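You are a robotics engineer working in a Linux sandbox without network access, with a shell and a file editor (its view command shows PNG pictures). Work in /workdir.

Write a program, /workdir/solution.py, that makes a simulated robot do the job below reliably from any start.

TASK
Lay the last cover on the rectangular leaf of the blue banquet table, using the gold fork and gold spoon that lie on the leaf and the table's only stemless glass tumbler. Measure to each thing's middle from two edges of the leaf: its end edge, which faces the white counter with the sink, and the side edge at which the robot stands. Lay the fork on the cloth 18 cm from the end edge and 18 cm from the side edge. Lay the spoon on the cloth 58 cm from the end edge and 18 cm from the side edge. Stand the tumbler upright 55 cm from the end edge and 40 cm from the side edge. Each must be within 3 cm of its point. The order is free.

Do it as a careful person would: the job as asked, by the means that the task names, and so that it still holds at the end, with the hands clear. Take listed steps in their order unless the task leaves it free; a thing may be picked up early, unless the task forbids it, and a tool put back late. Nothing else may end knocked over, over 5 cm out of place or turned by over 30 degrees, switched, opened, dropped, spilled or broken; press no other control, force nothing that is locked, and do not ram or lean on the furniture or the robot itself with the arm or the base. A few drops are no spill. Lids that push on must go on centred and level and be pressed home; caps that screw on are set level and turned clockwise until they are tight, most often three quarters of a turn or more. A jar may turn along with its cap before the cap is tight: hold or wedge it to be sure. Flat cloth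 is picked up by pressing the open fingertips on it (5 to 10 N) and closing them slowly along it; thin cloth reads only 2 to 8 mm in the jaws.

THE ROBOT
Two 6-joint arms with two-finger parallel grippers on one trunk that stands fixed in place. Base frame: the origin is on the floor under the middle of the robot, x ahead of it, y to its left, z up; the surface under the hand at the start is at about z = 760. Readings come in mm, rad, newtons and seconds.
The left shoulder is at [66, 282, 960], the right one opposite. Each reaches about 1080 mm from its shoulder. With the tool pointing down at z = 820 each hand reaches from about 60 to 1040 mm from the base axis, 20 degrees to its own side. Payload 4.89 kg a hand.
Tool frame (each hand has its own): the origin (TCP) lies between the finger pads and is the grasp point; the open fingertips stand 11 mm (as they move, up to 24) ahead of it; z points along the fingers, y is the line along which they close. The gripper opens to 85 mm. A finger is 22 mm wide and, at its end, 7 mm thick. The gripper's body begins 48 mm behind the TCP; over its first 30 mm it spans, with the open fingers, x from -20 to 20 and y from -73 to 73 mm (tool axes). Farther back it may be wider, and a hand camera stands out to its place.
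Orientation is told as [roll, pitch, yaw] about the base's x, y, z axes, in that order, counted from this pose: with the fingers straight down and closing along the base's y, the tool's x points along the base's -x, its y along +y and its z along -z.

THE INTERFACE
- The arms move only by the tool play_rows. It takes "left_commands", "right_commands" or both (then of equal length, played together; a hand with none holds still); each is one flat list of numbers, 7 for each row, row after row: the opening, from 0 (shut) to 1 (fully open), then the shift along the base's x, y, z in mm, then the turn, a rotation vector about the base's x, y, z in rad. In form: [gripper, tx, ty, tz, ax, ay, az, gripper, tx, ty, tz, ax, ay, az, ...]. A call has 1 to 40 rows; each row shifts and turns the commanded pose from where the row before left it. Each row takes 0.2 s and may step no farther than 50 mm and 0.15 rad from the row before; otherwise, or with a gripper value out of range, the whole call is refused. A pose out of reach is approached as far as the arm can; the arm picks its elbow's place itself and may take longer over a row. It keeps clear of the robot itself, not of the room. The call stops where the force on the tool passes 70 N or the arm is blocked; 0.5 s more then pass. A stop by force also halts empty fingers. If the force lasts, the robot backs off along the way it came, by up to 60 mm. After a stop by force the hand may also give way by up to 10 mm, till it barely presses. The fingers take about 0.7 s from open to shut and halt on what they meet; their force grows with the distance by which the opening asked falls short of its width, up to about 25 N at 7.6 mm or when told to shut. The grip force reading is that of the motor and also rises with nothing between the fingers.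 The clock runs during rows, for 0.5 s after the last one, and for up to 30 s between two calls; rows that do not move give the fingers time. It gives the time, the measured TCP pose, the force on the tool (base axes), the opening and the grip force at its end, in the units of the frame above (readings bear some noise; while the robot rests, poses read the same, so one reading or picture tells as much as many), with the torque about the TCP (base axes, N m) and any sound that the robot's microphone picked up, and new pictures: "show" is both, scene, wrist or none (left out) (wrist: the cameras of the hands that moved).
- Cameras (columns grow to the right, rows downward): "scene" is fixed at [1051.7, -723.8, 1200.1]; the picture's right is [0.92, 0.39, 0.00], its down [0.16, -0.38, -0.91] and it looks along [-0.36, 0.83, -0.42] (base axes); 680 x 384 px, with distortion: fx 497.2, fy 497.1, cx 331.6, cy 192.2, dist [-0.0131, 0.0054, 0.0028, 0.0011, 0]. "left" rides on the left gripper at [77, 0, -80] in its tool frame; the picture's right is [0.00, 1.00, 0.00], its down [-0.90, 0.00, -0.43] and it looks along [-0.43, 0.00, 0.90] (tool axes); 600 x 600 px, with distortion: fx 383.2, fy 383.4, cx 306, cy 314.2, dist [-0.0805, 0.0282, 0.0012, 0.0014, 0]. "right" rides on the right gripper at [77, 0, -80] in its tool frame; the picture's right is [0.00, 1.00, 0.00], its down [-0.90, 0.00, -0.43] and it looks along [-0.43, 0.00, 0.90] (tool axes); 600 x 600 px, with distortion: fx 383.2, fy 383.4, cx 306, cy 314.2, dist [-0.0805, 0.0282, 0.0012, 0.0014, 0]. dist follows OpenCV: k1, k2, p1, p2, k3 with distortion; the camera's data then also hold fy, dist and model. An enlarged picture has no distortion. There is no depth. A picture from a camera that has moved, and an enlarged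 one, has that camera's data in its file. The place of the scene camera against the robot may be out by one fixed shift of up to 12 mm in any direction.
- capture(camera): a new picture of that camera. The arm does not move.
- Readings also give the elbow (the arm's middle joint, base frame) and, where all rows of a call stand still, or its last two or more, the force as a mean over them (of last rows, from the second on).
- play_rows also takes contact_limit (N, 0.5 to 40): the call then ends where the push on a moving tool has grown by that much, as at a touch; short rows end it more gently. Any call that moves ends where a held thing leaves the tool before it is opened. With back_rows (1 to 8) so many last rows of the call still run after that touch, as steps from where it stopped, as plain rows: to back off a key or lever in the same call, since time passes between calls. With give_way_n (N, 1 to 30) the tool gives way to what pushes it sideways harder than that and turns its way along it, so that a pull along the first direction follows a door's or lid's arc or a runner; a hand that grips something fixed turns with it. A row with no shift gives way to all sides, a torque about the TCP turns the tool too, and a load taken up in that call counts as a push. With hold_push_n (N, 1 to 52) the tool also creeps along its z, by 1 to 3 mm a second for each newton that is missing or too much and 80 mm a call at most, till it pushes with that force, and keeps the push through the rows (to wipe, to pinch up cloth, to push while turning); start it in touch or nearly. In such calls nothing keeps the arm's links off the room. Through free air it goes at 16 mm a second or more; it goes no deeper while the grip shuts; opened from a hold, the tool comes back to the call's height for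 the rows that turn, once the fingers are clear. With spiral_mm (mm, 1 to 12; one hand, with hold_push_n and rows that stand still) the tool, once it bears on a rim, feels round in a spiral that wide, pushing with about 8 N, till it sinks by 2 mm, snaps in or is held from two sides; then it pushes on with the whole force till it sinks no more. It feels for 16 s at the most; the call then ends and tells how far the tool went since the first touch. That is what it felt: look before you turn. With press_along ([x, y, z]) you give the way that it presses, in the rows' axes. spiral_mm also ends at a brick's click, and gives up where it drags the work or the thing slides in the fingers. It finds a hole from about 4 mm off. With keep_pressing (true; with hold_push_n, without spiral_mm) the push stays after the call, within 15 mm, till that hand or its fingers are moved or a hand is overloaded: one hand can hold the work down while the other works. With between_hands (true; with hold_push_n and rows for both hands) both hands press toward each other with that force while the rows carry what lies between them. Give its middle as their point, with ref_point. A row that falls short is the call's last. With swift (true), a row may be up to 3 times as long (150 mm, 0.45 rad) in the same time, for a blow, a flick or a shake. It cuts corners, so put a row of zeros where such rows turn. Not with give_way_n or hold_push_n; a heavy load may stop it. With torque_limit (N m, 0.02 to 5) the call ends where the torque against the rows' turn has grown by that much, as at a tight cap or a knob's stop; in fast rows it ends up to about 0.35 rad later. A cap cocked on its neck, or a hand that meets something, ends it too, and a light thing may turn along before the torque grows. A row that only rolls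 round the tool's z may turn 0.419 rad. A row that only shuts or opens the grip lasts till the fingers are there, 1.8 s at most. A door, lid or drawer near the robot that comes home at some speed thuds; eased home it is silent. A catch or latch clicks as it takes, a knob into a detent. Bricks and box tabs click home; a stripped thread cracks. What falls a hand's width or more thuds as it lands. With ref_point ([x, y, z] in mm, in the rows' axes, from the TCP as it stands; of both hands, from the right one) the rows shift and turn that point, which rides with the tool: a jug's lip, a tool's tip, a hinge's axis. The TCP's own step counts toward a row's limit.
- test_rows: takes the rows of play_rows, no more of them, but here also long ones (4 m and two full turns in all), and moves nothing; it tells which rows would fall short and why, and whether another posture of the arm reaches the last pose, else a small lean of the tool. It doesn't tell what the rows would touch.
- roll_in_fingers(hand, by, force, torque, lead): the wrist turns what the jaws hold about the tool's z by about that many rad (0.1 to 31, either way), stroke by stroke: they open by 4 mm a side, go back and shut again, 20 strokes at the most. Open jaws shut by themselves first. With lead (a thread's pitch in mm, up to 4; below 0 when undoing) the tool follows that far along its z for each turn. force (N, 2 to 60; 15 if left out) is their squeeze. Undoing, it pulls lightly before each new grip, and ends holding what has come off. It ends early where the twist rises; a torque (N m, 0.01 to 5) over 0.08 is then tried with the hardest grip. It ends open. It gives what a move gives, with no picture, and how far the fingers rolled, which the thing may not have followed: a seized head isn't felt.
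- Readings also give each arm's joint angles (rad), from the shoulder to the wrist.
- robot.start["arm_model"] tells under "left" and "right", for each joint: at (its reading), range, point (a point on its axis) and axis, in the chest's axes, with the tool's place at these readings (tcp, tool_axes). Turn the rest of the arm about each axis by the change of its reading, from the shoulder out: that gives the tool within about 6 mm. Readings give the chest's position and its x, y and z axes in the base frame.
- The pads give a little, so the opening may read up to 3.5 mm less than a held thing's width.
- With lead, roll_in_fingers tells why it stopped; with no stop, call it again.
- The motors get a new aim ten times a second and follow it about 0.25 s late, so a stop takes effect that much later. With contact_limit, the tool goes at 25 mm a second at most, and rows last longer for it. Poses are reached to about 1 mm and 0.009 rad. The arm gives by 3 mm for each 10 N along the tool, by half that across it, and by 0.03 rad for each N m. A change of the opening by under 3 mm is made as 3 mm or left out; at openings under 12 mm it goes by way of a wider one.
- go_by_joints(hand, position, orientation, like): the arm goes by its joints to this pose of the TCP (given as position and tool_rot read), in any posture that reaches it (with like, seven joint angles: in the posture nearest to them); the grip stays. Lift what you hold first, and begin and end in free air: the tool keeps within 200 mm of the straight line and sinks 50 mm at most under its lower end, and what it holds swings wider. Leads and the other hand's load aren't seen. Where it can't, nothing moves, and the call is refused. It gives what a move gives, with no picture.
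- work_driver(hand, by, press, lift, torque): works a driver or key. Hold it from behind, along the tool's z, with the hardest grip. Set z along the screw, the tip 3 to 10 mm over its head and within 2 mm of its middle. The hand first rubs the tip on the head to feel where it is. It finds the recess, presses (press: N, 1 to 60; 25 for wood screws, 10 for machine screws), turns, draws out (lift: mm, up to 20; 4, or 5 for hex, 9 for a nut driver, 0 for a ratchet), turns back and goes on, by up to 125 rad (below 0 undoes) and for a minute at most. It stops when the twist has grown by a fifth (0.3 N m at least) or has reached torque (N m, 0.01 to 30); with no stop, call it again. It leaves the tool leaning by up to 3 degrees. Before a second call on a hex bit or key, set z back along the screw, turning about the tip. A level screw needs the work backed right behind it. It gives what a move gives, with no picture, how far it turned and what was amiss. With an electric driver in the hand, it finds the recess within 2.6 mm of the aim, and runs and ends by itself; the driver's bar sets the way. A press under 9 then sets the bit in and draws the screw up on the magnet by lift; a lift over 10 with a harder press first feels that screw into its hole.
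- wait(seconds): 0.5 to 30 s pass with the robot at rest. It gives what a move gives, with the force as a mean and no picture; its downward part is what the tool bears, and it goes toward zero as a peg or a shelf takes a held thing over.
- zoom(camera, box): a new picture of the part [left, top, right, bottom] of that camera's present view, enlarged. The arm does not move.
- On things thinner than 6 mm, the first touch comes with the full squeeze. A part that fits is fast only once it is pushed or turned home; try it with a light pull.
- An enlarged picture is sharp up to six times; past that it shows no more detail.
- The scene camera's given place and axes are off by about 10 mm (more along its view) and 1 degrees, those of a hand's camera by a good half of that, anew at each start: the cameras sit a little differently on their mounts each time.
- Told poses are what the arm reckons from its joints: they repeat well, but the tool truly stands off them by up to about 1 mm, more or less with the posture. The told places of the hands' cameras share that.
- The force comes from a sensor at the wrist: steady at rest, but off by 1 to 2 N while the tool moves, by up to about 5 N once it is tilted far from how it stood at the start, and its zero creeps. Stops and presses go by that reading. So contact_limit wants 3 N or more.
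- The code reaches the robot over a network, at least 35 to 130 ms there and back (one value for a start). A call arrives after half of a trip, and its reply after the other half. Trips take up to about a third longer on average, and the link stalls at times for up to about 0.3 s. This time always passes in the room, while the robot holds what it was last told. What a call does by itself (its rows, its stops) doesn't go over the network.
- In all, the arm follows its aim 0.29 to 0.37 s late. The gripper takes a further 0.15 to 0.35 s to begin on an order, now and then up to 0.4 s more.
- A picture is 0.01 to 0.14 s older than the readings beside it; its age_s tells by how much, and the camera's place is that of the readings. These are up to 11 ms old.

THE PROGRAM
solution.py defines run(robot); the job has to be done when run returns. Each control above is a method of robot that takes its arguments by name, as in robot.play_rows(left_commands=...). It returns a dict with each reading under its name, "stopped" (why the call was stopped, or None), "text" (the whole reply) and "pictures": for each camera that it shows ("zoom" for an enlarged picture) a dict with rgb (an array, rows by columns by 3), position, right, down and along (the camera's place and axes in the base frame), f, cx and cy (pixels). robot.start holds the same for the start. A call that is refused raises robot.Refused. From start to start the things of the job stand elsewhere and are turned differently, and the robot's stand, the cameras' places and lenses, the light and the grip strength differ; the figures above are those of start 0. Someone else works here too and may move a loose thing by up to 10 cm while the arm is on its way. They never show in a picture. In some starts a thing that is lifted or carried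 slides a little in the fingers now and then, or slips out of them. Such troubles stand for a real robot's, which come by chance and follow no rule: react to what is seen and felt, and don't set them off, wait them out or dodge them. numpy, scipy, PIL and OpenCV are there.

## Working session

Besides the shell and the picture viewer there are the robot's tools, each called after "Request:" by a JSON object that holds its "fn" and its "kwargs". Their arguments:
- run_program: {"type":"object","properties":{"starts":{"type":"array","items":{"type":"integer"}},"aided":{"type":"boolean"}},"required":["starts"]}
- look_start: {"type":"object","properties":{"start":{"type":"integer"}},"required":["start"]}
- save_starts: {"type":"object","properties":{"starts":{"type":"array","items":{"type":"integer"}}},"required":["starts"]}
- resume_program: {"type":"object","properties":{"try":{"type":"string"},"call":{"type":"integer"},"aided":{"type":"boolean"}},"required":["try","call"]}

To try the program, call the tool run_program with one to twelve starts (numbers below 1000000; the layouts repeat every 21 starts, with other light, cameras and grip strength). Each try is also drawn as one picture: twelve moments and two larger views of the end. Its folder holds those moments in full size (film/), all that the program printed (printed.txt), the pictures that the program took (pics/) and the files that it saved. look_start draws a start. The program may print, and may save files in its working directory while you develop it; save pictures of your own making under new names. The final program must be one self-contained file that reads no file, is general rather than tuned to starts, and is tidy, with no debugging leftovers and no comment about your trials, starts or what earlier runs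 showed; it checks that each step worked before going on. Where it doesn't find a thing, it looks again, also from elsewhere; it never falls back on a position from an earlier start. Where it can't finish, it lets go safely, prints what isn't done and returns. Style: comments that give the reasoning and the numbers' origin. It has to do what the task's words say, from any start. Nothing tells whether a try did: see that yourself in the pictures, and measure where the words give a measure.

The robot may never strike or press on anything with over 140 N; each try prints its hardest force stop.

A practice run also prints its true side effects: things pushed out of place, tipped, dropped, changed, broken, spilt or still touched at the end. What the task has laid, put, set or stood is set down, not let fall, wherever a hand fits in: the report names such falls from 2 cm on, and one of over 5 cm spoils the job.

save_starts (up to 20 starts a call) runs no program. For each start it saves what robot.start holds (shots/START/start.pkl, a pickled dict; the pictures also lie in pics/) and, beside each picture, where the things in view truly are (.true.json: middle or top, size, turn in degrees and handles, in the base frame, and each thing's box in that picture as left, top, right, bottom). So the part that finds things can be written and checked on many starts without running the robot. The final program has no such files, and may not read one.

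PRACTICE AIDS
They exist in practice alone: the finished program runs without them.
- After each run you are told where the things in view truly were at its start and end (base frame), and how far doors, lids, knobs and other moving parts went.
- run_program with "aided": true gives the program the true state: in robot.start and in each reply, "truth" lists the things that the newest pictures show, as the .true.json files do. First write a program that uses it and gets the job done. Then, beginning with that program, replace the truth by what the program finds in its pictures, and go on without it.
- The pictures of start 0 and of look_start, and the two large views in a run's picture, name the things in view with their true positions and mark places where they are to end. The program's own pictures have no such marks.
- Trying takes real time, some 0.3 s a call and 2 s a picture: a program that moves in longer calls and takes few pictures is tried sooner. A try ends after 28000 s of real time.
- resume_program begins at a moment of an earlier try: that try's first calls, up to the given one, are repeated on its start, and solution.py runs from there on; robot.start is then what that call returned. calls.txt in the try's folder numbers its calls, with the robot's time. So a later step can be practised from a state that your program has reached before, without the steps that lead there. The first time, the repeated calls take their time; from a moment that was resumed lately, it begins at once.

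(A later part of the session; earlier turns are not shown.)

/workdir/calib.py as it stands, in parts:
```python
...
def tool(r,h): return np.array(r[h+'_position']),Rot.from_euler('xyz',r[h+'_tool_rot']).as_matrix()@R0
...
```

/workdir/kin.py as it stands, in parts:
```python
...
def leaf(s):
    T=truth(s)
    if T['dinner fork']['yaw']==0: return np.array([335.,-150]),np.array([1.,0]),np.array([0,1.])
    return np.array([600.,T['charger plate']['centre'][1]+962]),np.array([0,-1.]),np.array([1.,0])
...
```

View /workdir/tmp/a.png

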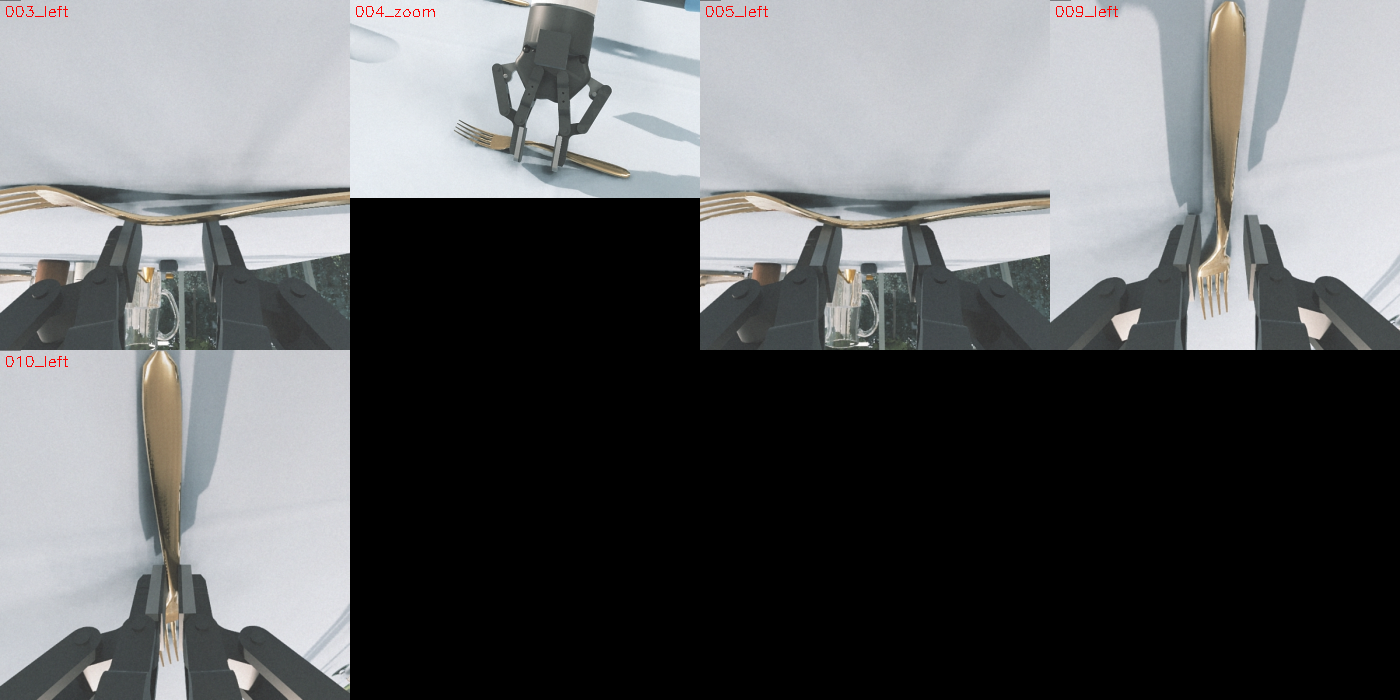

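```bash
cd /workdir; mkdir -p src; cat > src/a_head.py <<'E'
"""Lay the last cover: fork, spoon and tumbler at their points on the table's leaf.

Plan
  1. Correct each hand camera's mount from the outline of its own finger pads.
  2. Find the leaf's corner, then the three things, in pictures from both hands.
  3. Move one thing at a time: look again from close by, grip, carry it just over the
     cloth, set it down by touch, and measure where it lies.
  4. Measure all three once more, and redo any that is off.

Lengths are in mm and angles in rad, in the base frame.  A hand's pose is
[x, y, z, yaw, lean, pitch]: yaw is the way its camera faces, lean tips the fingers
along their closing line, and pitch tips them forward, away from the camera.
"""
import itertools

import cv2
import numpy as np
from scipy.ndimage import map_coordinates
from scipy.optimize import least_squares, minimize
from scipy.spatial.transform import Rotation

deg = np.radians
UP = np.array([0.0, 0.0, 1.0])
E
cat > src/b_const.py <<'E'

# ---- The job ----
TABLE_Z = 760.0
# From the end edge and from the side edge, as the task gives them.
GOALS = {"fork": (180.0, 180.0), "spoon": (580.0, 180.0), "tumbler": (550.0, 400.0)}

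# ---- The hand, from the robot's description ----
FINGERS_DOWN = np.diag([-1.0, 1.0, -1.0])  # tool axes at zero roll, pitch and yaw
MAX_OPENING = 85.0
PAD_HALF_WIDTH = 11.0
PAD_THICKNESS = 7.0
PAD_LENGTH = 37.5  # measured in the hand's pictures
CAMERA_AT = np.array([77.0, 0.0, -80.0])
CAMERA_PITCH = deg(25.5)  # the camera looks this far forward of the fingers
ROW_TIME, ROW_SHIFT, ROW_TURN, MAX_ROWS = 0.2, 48.0, 0.14, 40
E
cat > src/c_geom.py <<'E'


# ======================================================================================
# Geometry
# ======================================================================================

def wrap(angle):
    return (angle + np.pi) % (2 * np.pi) - np.pi


def heading(angle):
    return np.array([np.cos(angle), np.sin(angle)])


def bearing(vector):
    return np.arctan2(vector[1], vector[0])


def left_of(vector):
    return np.array([-vector[1], vector[0]])


def at_height(xy, z):
    """Points of the plan, given a height."""
    xy = np.asarray(xy, float)
    return np.concatenate([xy, np.broadcast_to(z, xy.shape[:-1])[..., None]], -1)


def tool_axes(pose):
    yaw, lean, pitch = pose[3:]
    return Rotation.from_euler("ZXY", [yaw, lean, -pitch]).as_matrix() @ FINGERS_DOWN


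def shifted(pose, shift):
    return np.r_[pose[:3] + shift, pose[3:]]


def tip_length(opening):
    """How far the fingertips stand ahead of the TCP.

    The pads swing on links of 57 mm, which gives the stated 11 mm open and 24 mm at most.
    """
    return 24.3 - 57.0 * (1 - np.sqrt(1 - ((opening - 12.0) / 114.0) ** 2))


def tip_corners(pose, opening):
    """The four outer corners of the fingertips, relative to the TCP."""
    y = opening / 2 + PAD_THICKNESS
    corners = [(sx * PAD_HALF_WIDTH, sy * y, tip_length(opening))
               for sx in (-1, 1) for sy in (-1, 1)]
    return np.array(corners) @ tool_axes(pose).T
E
cat > src/d_view.py <<'E'


# ======================================================================================
# Pictures
# ======================================================================================

def sample(image, pixels, outside=np.nan):
    """The image's values at (column, row) positions."""
    return map_coordinates(image, [pixels[..., 1], pixels[..., 0]], order=1, cval=outside)


class Camera:
    """A lens at a place; the columns of axes are the picture's right, down and along."""

    def __init__(self, picture, position, axes):
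        self.picture, self.position, self.axes = picture, position, axes

    @classmethod
    def told(cls, picture):
        axes = np.array([picture["right"], picture["down"], picture["along"]], float).T
        return cls(picture, np.array(picture["position"], float), axes)

    def corrected(self, mount):
        """The camera shifted and turned by six numbers, in its own axes."""
        return Camera(self.picture, self.position + self.axes @ mount[:3],
                      self.axes @ Rotation.from_rotvec(mount[3:]).as_matrix())

    def in_frame(self, origin, axes):
        return Camera(self.picture, axes.T @ (self.position - origin), axes.T @ self.axes)

    def project(self, points):
        lens = self.picture
        local = (points - self.position) @ self.axes
        depth = np.maximum(local[..., 2], 1e-3)
        x, y = local[..., 0] / depth, local[..., 1] / depth
        # The lens polynomial holds only in and near the picture; send the rest far outside.
        lost = x * x + y * y > 2.5
        x, y = np.where(lost, 3.0, x), np.where(lost, 3.0, y)
        k1, k2, p1, p2, k3 = lens.get("dist", np.zeros(5))
        r2 = x * x + y * y
        radial = 1 + r2 * (k1 + r2 * (k2 + r2 * k3))
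        u = x * radial + 2 * p1 * x * y + p2 * (r2 + 2 * x * x)
        v = y * radial + p1 * (r2 + 2 * y * y) + 2 * p2 * x * y
        return np.stack([lens["f"] * u + lens["cx"],
                         lens.get("fy", lens["f"]) * v + lens["cy"]], -1)


def pad_outline():
    """Points on the edges of the open pads that the hand's camera sees against the room.

    Returns the points and their edges' directions in the tool frame.  The ends of the
    edges are left out, because the pads' corners are rounded.
    """
    x, y, tip = PAD_HALF_WIDTH, MAX_OPENING / 2, tip_length(MAX_OPENING)
    root = tip - PAD_LENGTH
    edges = [((x, y + 2.5, tip), (x, y + 6, tip), 4),
             ((x - 4, y, tip), (4 - x, y, tip), 8),
             ((-x, y, tip - 4), (-x, y, root + 1), 16),
             ((-x, y + 0.6, root), (-x, y + 2.6, root), 3)]
    points, directions = [], []
    for (start, end, count), side in itertools.product(edges, (1, -1)):
        start, end = np.multiply(start, (1, side, 1)), np.multiply(end, (1, side, 1))
        points += list(np.linspace(start, end, count))
        directions += [(end - start) / np.linalg.norm(end - start)] * count
    return np.array(points), np.array(directions)


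def fit_mount(camera):
    """The mount's error, from a camera given in the tool frame; None if the pads don't fit.

    The told place is out by several mm, more than the open jaws have to spare round the
    tumbler.  At the pads one mm is over three pixels, so they show that error well.
    """
    grey = camera.picture["rgb"].astype(np.float32).mean(2)
    points, directions = pad_outline()
    middles = np.sign(points[:, 1:2]) * [0, MAX_OPENING / 2 + 3, 0] - [0, 0, 8]

    def outline(cam):
        pixels = cam.project(points)
        normals = (cam.project(points + 0.1 * directions) - pixels)[:, ::-1] * [1, -1]
        normals *= np.sign(((pixels - cam.project(middles)) * normals).sum(1))[:, None]
        return pixels, normals / np.linalg.norm(normals, axis=1)[:, None]

    # First the shift alone, on a grid: the pads are darker than whatever lies behind them.
    across, along = np.arange(-15, 15.1), np.arange(-24, 24.1, 1.5)
    shifts = np.stack(np.meshgrid(across, across, along), -1).reshape(-1, 3)
    pixels = camera.project(points[::2] - (shifts @ camera.axes.T)[:, None])
    step = 3 * outline(camera)[1][::2]
    soft = cv2.GaussianBlur(np.log(grey + 20), (0, 0), 2.5)
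    contrast = np.nan_to_num(sample(soft, pixels + step) - sample(soft, pixels - step))
    mount = np.r_[shifts[np.clip(contrast, -0.3, 0.4).mean(1).argmax()], 0, 0, 0]

    # Then all six numbers, on the sharpest step near each point, held by the stated spread.
    spread = np.array([4, 4, 7, 0.007, 0.007, 0.007])
    sharp = cv2.GaussianBlur(grey, (0, 0), 0.8)
    for reach in (6, 3, 2):
        pixels, normals = outline(camera.corrected(mount))
        offsets = np.arange(-reach, reach + 0.01, 0.1)
        scan = pixels[:, None] + offsets[:, None] * normals[:, None]
        step = 0.7 * normals[:, None]
        rise = np.nan_to_num(sample(sharp, scan + step) - sample(sharp, scan - step))
        best = rise.argmax(1)
        seen = (rise.max(1) > 6) & (best > 0) & (best < len(offsets) - 1)
        edge = pixels + offsets[best, None] * normals

        def misses(m):
            return ((camera.corrected(m).project(points) - edge) * normals).sum(1)[seen]

        mount = least_squares(lambda m: np.r_[misses(m) / 0.5, m / spread], mount,
                              loss="soft_l1", x_scale=spread).x
    return mount if (abs(misses(mount)) < 0.7).sum() > 0.6 * len(points) else None
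E
cat > src/e_hand.py <<'E'


# ======================================================================================
# Arms
# ======================================================================================

class Setback(Exception):
    """A step did not go as planned; the message says what was seen or felt."""


class Hand:
    """One arm with its gripper and camera."""

    def __init__(self, robot, side):
        self.robot, self.side = robot, side
        self.outward = 1 if side == "left" else -1
        self.reading = robot.start
        self.opening = MAX_OPENING
        self.mount = np.zeros(6)

        # The arm is two links in an upright plane and a wrist that is set off beside it.
        model = robot.start["arm_model"][side]
        chest, origin = np.array(robot.start["chest axes"]), robot.start["chest position"]
        points, axes = np.array(model["point"]) @ chest + origin, np.array(model["axis"]) @ chest
        wrist = points[5] + axes[5] * ((points[6] - points[5]) @ axes[5])
        self.base = np.r_[points[0, :2], points[1, 2]]
        self.wrist_offset = (wrist - self.base) @ axes[1]
        self.upper_arm, self.forearm, self.wrist_link = (
            np.linalg.norm(np.cross(link, axes[1]))
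            for link in (points[3] - points[1], points[4] - points[3], wrist - points[4]))
        self.tool_length = np.linalg.norm(np.array(model["tcp"]) @ chest + origin - wrist)
        self.pose = self.measured_pose()

    def read(self, name):
        return self.reading[f"{self.side}_{name}"]

    def measured_axes(self):
        return Rotation.from_euler("xyz", self.read("tool_rot")).as_matrix() @ FINGERS_DOWN

    def measured_pose(self):
        turn = Rotation.from_matrix(self.measured_axes() @ FINGERS_DOWN)
        yaw, lean, pitch = turn.as_euler("ZXY")
        return self.unwound(np.r_[self.read("position"), yaw, lean, -pitch])

    def outlook(self, point):
        """The direction from the arm's base to a point."""
        return bearing(point[:2] - self.base[:2])

    def unwound(self, pose):
        """The same pose, its yaw counted from the middle of the last joint's range."""
        middle = self.outlook(pose)
        return np.r_[pose[:3], middle + wrap(pose[3] - middle), pose[4:]]

    def joints(self, pose):
        """The arm at a pose: reach to spare, last joint's angle, and its bends' places."""
        axes = tool_axes(pose)
        wrist = pose[:3] - self.tool_length * axes[:, 2]
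        radius = max(np.linalg.norm((wrist - self.base)[:2]), abs(self.wrist_offset))
        ahead = at_height(heading(self.outlook(wrist) - np.arcsin(self.wrist_offset / radius)), 0)
        beside = at_height(left_of(ahead), 0)
        link = np.cross(axes[:, 2], beside)
        link /= np.linalg.norm(link)
        knuckle = wrist - self.wrist_link * link
        forearm_end = knuckle - self.wrist_offset * beside
        spare = self.upper_arm + self.forearm - np.linalg.norm(forearm_end - self.base)
        roll = np.arctan2(link @ axes[:, 1], -link @ axes[:, 0])
        return spare, roll, np.array([forearm_end, knuckle, wrist])

    def reaches(self, pose, spare=3.0):
        """Whether the pose is in reach, short of the last joint's stop at 2.97 rad."""
        left, roll, _ = self.joints(pose)
        return left >= spare and abs(roll) < 2.8

    def drawn_in(self, pose):
        """The pose, moved toward the arm's base as far as it takes to reach it."""
        inward = at_height(-heading(self.outlook(pose)), 0)
        for _ in range(200):
            if self.joints(pose)[0] >= 2.0:
                break
            pose = shifted(pose, 2 * inward)
        return pose

    def path(self, targets, speed):
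        """One pose a row from the present pose through the targets, easing in and out."""
        poses, last = [], self.pose
        for target in map(self.unwound, targets):
            change = target - last
            step = min(speed * ROW_TIME, ROW_SHIFT)
            # Turning is slowed along with shifting; no row may pass the limits of play_rows.
            turn = min(ROW_TURN, step / 200)
            length = max(np.linalg.norm(change[:3]) / step, np.linalg.norm(change[3:]) / turn)
            if length > 0.01:
                weights = np.ones(int(np.ceil(length)) + 1)
                weights[[0, -1]] = 0.5
                poses += [self.drawn_in(last + share * change)
                          for share in np.cumsum(weights) / weights.sum()]
            last = target
        return poses

    def rows(self, poses):
        numbers = []
        for before, after in zip([self.pose, *poses], poses):
            turn = Rotation.from_matrix(tool_axes(after) @ tool_axes(before).T).as_rotvec()
            numbers += [self.opening / MAX_OPENING, *(after - before)[:3], *turn]
        return [float(number) for number in numbers]

    def move(self, *targets, speed=240.0, settle=0, **options):
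        """Go through the targets; returns why the move was stopped, or None."""
        return play({self: self.path(targets, speed)}, settle, **options)

    def calibrate(self, picture):
        camera = Camera.told(picture).in_frame(np.array(self.read("position")),
                                               self.measured_axes())
        mount = fit_mount(camera)
        if mount is not None:
            self.mount = mount
        return mount is not None


def play(paths, settle=0, **options):
    """Play the paths of one or both hands together, then some still rows."""
    count = max(len(path) for path in paths.values()) + settle
    paths = {hand: path + [(path or [hand.pose])[-1]] * (count - len(path))
             for hand, path in paths.items()}
    for first in range(0, count, MAX_ROWS):
        parts = {hand: path[first:first + MAX_ROWS] for hand, path in paths.items()}
        commands = {f"{hand.side}_commands": hand.rows(part) for hand, part in parts.items()}
        reply = next(iter(paths)).robot.play_rows(**commands, **options)
        for hand, part in parts.items():
            hand.reading = reply
            # Rows count from the commanded pose, which a stop brings back to the tool.
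            hand.pose = hand.measured_pose() if reply["stopped"] else part[-1]
        if reply["stopped"]:
            return reply["stopped"]
    return None
E
cat > src/z_survey.py <<'E'


def run(robot):
    L, R = Hand(robot, "left"), Hand(robot, "right")
    P = lambda x, y, z, pitch, yaw=0: np.array([x, y, z, deg(yaw), 0, deg(pitch)], float)
    play({L: L.path([shifted(L.pose, [0, 0, 1080 - L.pose[2]])], 240), R: R.path([shifted(R.pose, [0, 0, 1080 - R.pose[2]])], 240)})
    for a, b in ((P(570, 60, 1095, -25), P(570, -380, 1095, -25)), (P(725, 300, 1095, -25), P(725, -150, 1095, -25)),
                 (P(730, 260, 1130, 0), P(730, -220, 1130, 0)), (P(850, 260, 1130, 15), P(850, -300, 1130, 15))):
        s = play({L: L.path([a], 240), R: R.path([b], 240)}, 1, show="wrist")
        e = max(abs(h.measured_pose() - h.pose)[:3].max() for h in (L, R))
        if s or e > 1.5: print(s, e)
E
cat src/a_head.py src/b_const.py src/c_geom.py src/d_view.py src/e_hand.py src/z_survey.py > solution.py; python3 -c "
import solution as s
print([round(s.tip_length(w),1) for w in (0,12,25,50,78,85)])"
```

```text
[np.float64(24.0), np.float64(24.3), np.float64(23.9), np.float64(21.0), np.float64(13.8), np.float64(11.1)]
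```

Request:
{"fn": "run_program", "kwargs": {"starts": [0,1,2,3,4,5,6,7,13,19,28,34], "aided": true}}

```text
start 0: the program ran to its end; ended at 10 s after 5 calls; force stops 0; side effects: none; picture: runs/009_start0/film.png
truly, at the start (base frame, mm): dinner fork middle [940.0, -6.0, 767.0], turned -90.0 degrees; square table leaf top [1200.0, 110.0, 760.0], turned -90.0 degrees; soup spoon middle [611.0, 143.0, 768.0], turned -90.0 degrees; water glass middle [859.0, -302.0, 802.0], turned -155.0 degrees; napkin ring middle [630.0, -506.0, 801.0], turned 79.0 degrees; charger plate middle [582.0, -497.0, 769.0], turned -90.0 degrees; napkin middle [506.0, -472.0, 769.0], its own corners [[611.0, -603.0, 773.0], [646.0, -410.0, 772.0], [393.0, -372.0, 665.0], [373.0, -490.0, 686.0]], 39% lying open
truly, at the end (base frame, mm): dinner fork middle [940.0, -6.0, 767.0], turned -90.0 degrees; square table leaf top [1200.0, 110.0, 760.0], turned -90.0 degrees; soup spoon middle [611.0, 143.0, 768.0], turned -90.0 degrees; water glass middle [859.0, -302.0, 802.0], turned -155.0 degrees

start 1: the program ran to its end; ended at 10 s after 5 calls; force stops 0; side effects: none; picture: runs/009_start1/film.png
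truly, at the start (base frame, mm): dinner fork middle [1071.0, 225.0, 767.0], turned -90.0 degrees; square table leaf top [1200.0, 160.0, 760.0], turned -90.0 degrees; soup spoon middle [735.0, 46.0, 768.0], turned -90.0 degrees; water glass middle [910.0, -264.0, 802.0], turned 53.0 degrees; napkin ring middle [630.0, -456.0, 801.0], turned 79.0 degrees; charger plate middle [582.0, -447.0, 769.0], turned -90.0 degrees; napkin middle [506.0, -422.0, 769.0], its own corners [[611.0, -553.0, 773.0], [646.0, -360.0, 772.0], [393.0, -322.0, 665.0], [373.0, -440.0, 686.0]], 39% lying open; wine glass middle [630.0, -672.0, 862.0], turned -90.0 degrees
truly, at the end (base frame, mm): dinner fork middle [1071.0, 225.0, 767.0], turned -90.0 degrees; square table leaf top [1200.0, 160.0, 760.0], turned -90.0 degrees; soup spoon middle [735.0, 46.0, 768.0], turned -90.0 degrees; water glass middle [910.0, -264.0, 802.0], turned 53.0 degrees; napkin ring middle [630.0, -456.0, 801.0], turned 79.0 degrees

start 2: the program ran to its end; ended at 10 s after 5 calls; force stops 0; side effects: none; picture: runs/009_start2/film.png
truly, at the start (base frame, mm): dinner fork middle [992.0, 14.0, 767.0], turned -90.0 degrees; square table leaf top [1200.0, 110.0, 760.0], turned -90.0 degrees; soup spoon middle [886.0, 56.0, 768.0], turned -90.0 degrees; water glass middle [954.0, -416.0, 802.0], turned -36.0 degrees; napkin ring middle [630.0, -506.0, 801.0], turned 79.0 degrees; napkin middle [506.0, -472.0, 769.0], its own corners [[611.0, -603.0, 773.0], [646.0, -410.0, 772.0], [393.0, -372.0, 665.0], [373.0, -490.0, 686.0]], 39% lying open; charger plate middle [582.0, -497.0, 769.0], turned -90.0 degrees
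truly, at the end (base frame, mm): dinner fork middle [992.0, 14.0, 767.0], turned -90.0 degrees; square table leaf top [1200.0, 110.0, 760.0], turned -90.0 degrees; soup spoon middle [886.0, 56.0, 768.0], turned -90.0 degrees; water glass middle [954.0, -416.0, 802.0], turned -36.0 degrees

start 3: the program ran to its end; ended at 10 s after 5 calls; force stops 0; side effects: none; picture: runs/009_start3/film.png
truly, at the start (base frame, mm): dinner fork middle [1024.0, 221.0, 767.0], turned -90.0 degrees; square table leaf top [1200.0, 110.0, 760.0], turned -90.0 degrees; soup spoon middle [787.0, 31.0, 768.0], turned -90.0 degrees; water glass middle [952.0, -521.0, 802.0], turned -50.0 degrees; napkin ring middle [630.0, -506.0, 801.0], turned 79.0 degrees; napkin middle [506.0, -472.0, 769.0], its own corners [[611.0, -603.0, 773.0], [646.0, -410.0, 772.0], [393.0, -372.0, 665.0], [373.0, -490.0, 686.0]], 39% lying open; charger plate middle [582.0, -497.0, 769.0], turned -90.0 degrees
truly, at the end (base frame, mm): dinner fork middle [1024.0, 221.0, 767.0], turned -90.0 degrees; square table leaf top [1200.0, 110.0, 760.0], turned -90.0 degrees; soup spoon middle [787.0, 31.0, 768.0], turned -90.0 degrees; water glass middle [952.0, -521.0, 802.0], turned -50.0 degrees

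start 4: the program ran to its end; ended at 10 s after 5 calls; force stops 0; side effects: none; picture: runs/009_start4/film.png
truly, at the start (base frame, mm): dinner fork middle [817.0, -62.0, 767.0], turned -90.0 degrees; square table leaf top [1200.0, 210.0, 760.0], turned -90.0 degrees; soup spoon middle [875.0, 72.0, 768.0], turned -90.0 degrees; water glass middle [989.0, -467.0, 802.0], turned 146.0 degrees; napkin ring middle [630.0, -406.0, 801.0], turned 79.0 degrees; charger plate middle [582.0, -397.0, 769.0], turned -90.0 degrees; napkin middle [506.0, -372.0, 769.0], its own corners [[611.0, -503.0, 773.0], [646.0, -310.0, 772.0], [393.0, -272.0, 665.0], [373.0, -390.0, 686.0]], 39% lying open; wine glass middle [630.0, -622.0, 862.0], turned -90.0 degrees
truly, at the end (base frame, mm): dinner fork middle [817.0, -62.0, 767.0], turned -90.0 degrees; square table leaf top [1200.0, 210.0, 760.0], turned -90.0 degrees; soup spoon middle [875.0, 72.0, 768.0], turned -90.0 degrees; water glass middle [989.0, -467.0, 802.0], turned 146.0 degrees; napkin ring middle [630.0, -406.0, 801.0], turned 79.0 degrees

start 5: the program ran to its end; ended at 10 s after 5 calls; force stops 0; side effects: none; picture: runs/009_start5/film.png
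truly, at the start (base frame, mm): dinner fork middle [895.0, 43.0, 767.0], turned -90.0 degrees; soup spoon middle [600.0, 30.0, 768.0], turned -90.0 degrees; water glass middle [888.0, -360.0, 802.0], turned -65.0 degrees; napkin ring middle [630.0, -456.0, 801.0], turned 79.0 degrees; charger plate middle [582.0, -447.0, 769.0], turned -90.0 degrees; napkin middle [506.0, -422.0, 769.0], its own corners [[611.0, -553.0, 773.0], [646.0, -360.0, 772.0], [393.0, -322.0, 665.0], [373.0, -440.0, 686.0]], 39% lying open
truly, at the end (base frame, mm): dinner fork middle [895.0, 43.0, 767.0], turned -90.0 degrees; square table leaf top [1200.0, 160.0, 760.0], turned -90.0 degrees; soup spoon middle [600.0, 30.0, 768.0], turned -90.0 degrees; water glass middle [888.0, -360.0, 802.0], turned -65.0 degrees; napkin ring middle [630.0, -456.0, 801.0], turned 79.0 degrees

start 6: the program ran to its end; ended at 10 s after 5 calls; force stops 0; side effects: none; picture: runs/009_start6/film.png
truly, at the start (base frame, mm): dinner fork middle [829.0, 212.0, 767.0], turned -90.0 degrees; square table leaf top [1200.0, 210.0, 760.0], turned -90.0 degrees; soup spoon middle [636.0, 4.0, 768.0], turned -90.0 degrees; water glass middle [953.0, -308.0, 802.0], turned 52.0 degrees; napkin ring middle [630.0, -406.0, 801.0], turned 79.0 degrees; charger plate middle [582.0, -397.0, 769.0], turned -90.0 degrees; napkin middle [506.0, -372.0, 769.0], its own corners [[611.0, -503.0, 773.0], [646.0, -310.0, 772.0], [393.0, -272.0, 665.0], [373.0, -390.0, 686.0]], 39% lying open
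truly, at the end (base frame, mm): dinner fork middle [829.0, 212.0, 767.0], turned -90.0 degrees; square table leaf top [1200.0, 210.0, 760.0], turned -90.0 degrees; soup spoon middle [636.0, 4.0, 768.0], turned -90.0 degrees; water glass middle [953.0, -308.0, 802.0], turned 52.0 degrees; napkin ring middle [630.0, -406.0, 801.0], turned 79.0 degrees

start 7: the program ran to its end; ended at 10 s after 5 calls; force stops 0; side effects: none; picture: runs/009_start7/film.png
truly, at the start (base frame, mm): dinner fork middle [708.0, -77.0, 767.0], turned 0.0 degrees; square table leaf top [690.0, 450.0, 760.0], turned 0.0 degrees; soup spoon middle [764.0, -25.0, 768.0], turned 0.0 degrees; water glass middle [1118.0, 464.0, 802.0], turned 165.0 degrees
truly, at the end (base frame, mm): dinner fork middle [708.0, -77.0, 767.0], turned 0.0 degrees; square table leaf top [690.0, 450.0, 760.0], turned 0.0 degrees; soup spoon middle [764.0, -25.0, 768.0], turned 0.0 degrees; water glass middle [1118.0, 464.0, 802.0], turned 165.0 degrees

start 13: the program ran to its end; ended at 11 s after 5 calls; force stops 0; side effects: none; picture: runs/009_start13/film.png
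truly, at the start (base frame, mm): dinner fork middle [613.0, 251.0, 767.0], turned 0.0 degrees; square table leaf top [690.0, 450.0, 760.0], turned 0.0 degrees; soup spoon middle [854.0, 94.0, 768.0], turned 0.0 degrees; water glass middle [1083.0, 446.0, 802.0], turned 17.0 degrees; gas slider middle [635.0, 688.0, 785.0], slid to 0.0 (shut 0.0, open 9.0); gas lighter middle [635.0, 764.0, 770.0], turned 0.0 degrees; igniter key middle [635.0, 736.0, 785.0], slid to -0.0 (shut 0.0, open 5.0); salt shaker middle [785.0, 667.0, 804.0], turned 0.0 degrees; pepper mill middle [850.0, 677.0, 850.0], turned 0.0 degrees; candle snuffer middle [699.0, 767.0, 779.0], turned -88.0 degrees
truly, at the end (base frame, mm): dinner fork middle [613.0, 251.0, 767.0], turned 0.0 degrees; square table leaf top [690.0, 450.0, 760.0], turned 0.0 degrees; soup spoon middle [854.0, 94.0, 768.0], turned 0.0 degrees; water glass middle [1083.0, 446.0, 802.0], turned 17.0 degrees
truly, parts that move: gas slider slides from 0 (shut) to 9 (open) mm: 0 at the start, 0 to 0 on the way, 0 at the end; igniter key slides from 0 (shut) to 5 (open) mm: -0 at the start, -0 to -0 on the way, -0 at the end

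start 19: the program ran to its end; ended at 10 s after 5 calls; force stops 0; side effects: none; picture: runs/009_start19/film.png
truly, at the start (base frame, mm): dinner fork middle [799.0, 120.0, 767.0], turned -90.0 degrees; square table leaf top [1200.0, 110.0, 760.0], turned -90.0 degrees; soup spoon middle [623.0, -45.0, 768.0], turned -90.0 degrees; water glass middle [885.0, -469.0, 802.0], turned -149.0 degrees; napkin middle [506.0, -472.0, 769.0], its own corners [[611.0, -603.0, 773.0], [646.0, -410.0, 772.0], [393.0, -372.0, 665.0], [373.0, -490.0, 686.0]], 39% lying open; napkin ring middle [630.0, -506.0, 801.0], turned 79.0 degrees; charger plate middle [582.0, -497.0, 769.0], turned -90.0 degrees
truly, at the end (base frame, mm): dinner fork middle [799.0, 120.0, 767.0], turned -90.0 degrees; square table leaf top [1200.0, 110.0, 760.0], turned -90.0 degrees; soup spoon middle [623.0, -45.0, 768.0], turned -90.0 degrees; water glass middle [885.0, -469.0, 802.0], turned -149.0 degrees

start 28: the program ran to its end; ended at 11 s after 5 calls; force stops 0; side effects: none; picture: runs/009_start28/film.png
truly, at the start (base frame, mm): dinner fork middle [708.0, -77.0, 767.0], turned 0.0 degrees; square table leaf top [690.0, 450.0, 760.0], turned 0.0 degrees; soup spoon middle [764.0, -25.0, 768.0], turned 0.0 degrees; water glass middle [1118.0, 464.0, 802.0], turned 165.0 degrees; gas slider middle [635.0, 680.0, 785.0], slid to 0.0 (shut 0.0, open 9.0); gas lighter middle [635.0, 756.0, 770.0], turned 0.0 degrees; salt shaker middle [785.0, 659.0, 804.0], turned 0.0 degrees
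truly, at the end (base frame, mm): dinner fork middle [708.0, -77.0, 767.0], turned 0.0 degrees; square table leaf top [690.0, 450.0, 760.0], turned 0.0 degrees; soup spoon middle [764.0, -25.0, 768.0], turned 0.0 degrees; water glass middle [1118.0, 464.0, 802.0], turned 165.0 degrees
truly, parts that move: gas slider slides from 0 (shut) to 9 (open) mm: 0 at the start, 0 to 0 on the way, 0 at the end

start 34: the program ran to its end; ended at 10 s after 5 calls; force stops 0; side effects: none; picture: runs/009_start34/film.png
truly, at the start (base frame, mm): dinner fork middle [613.0, 251.0, 767.0], turned 0.0 degrees; square table leaf top [690.0, 450.0, 760.0], turned 0.0 degrees; soup spoon middle [854.0, 94.0, 768.0], turned 0.0 degrees; water glass middle [1083.0, 446.0, 802.0], turned 17.0 degrees; gas slider middle [635.0, 688.0, 785.0], slid to 0.0 (shut 0.0, open 9.0); salt shaker middle [785.0, 667.0, 804.0], turned 0.0 degrees; gas lighter middle [635.0, 764.0, 770.0], turned 0.0 degrees; pepper mill middle [850.0, 677.0, 850.0], turned 0.0 degrees; igniter key middle [635.0, 736.0, 785.0], slid to -0.0 (shut 0.0, open 5.0)
truly, at the end (base frame, mm): dinner fork middle [613.0, 251.0, 767.0], turned 0.0 degrees; square table leaf top [690.0, 450.0, 760.0], turned 0.0 degrees; soup spoon middle [854.0, 94.0, 768.0], turned 0.0 degrees; water glass middle [1083.0, 446.0, 802.0], turned 17.0 degrees
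truly, parts that move: gas slider slides from 0 (shut) to 9 (open) mm: 0 at the start, 0 to 0 on the way, 0 at the end; igniter key slides from 0 (shut) to 5 (open) mm: -0 at the start, -0 to -0 on the way, -0 at the end
```

```bash
cd /workdir; cat runs/009_*/printed.txt; ls runs/009_start0/pics | tr '\n' ' '; python3 -c "
import cv2,glob,numpy as np
R=[]
for s in (0,2,4,19,7,34):
    fs=sorted(glob.glob(f'runs/009_start{s}/pics/*.png'));fs=[f for f in fs if '000_' not in f]
    fs=[fs[i] for i in(0,1,2,3,4,7)]
    R.append(np.hstack([cv2.resize(cv2.imread(f),(270,270),interpolation=cv2.INTER_AREA) for f in fs]))
cv2.imwrite('tmp/a.png',np.vstack(R))"
```

```text
000_left.json 000_left.png 000_right.json 000_right.png 000_scene.json 000_scene.png 002_left.json 002_left.png 002_right.json 002_right.png 003_left.json 003_left.png 003_right.json 003_right.png 005_left.json 005_left.png 005_right.json 005_right.png 006_left.json 006_left.png 006_right.json 006_right.png 
```

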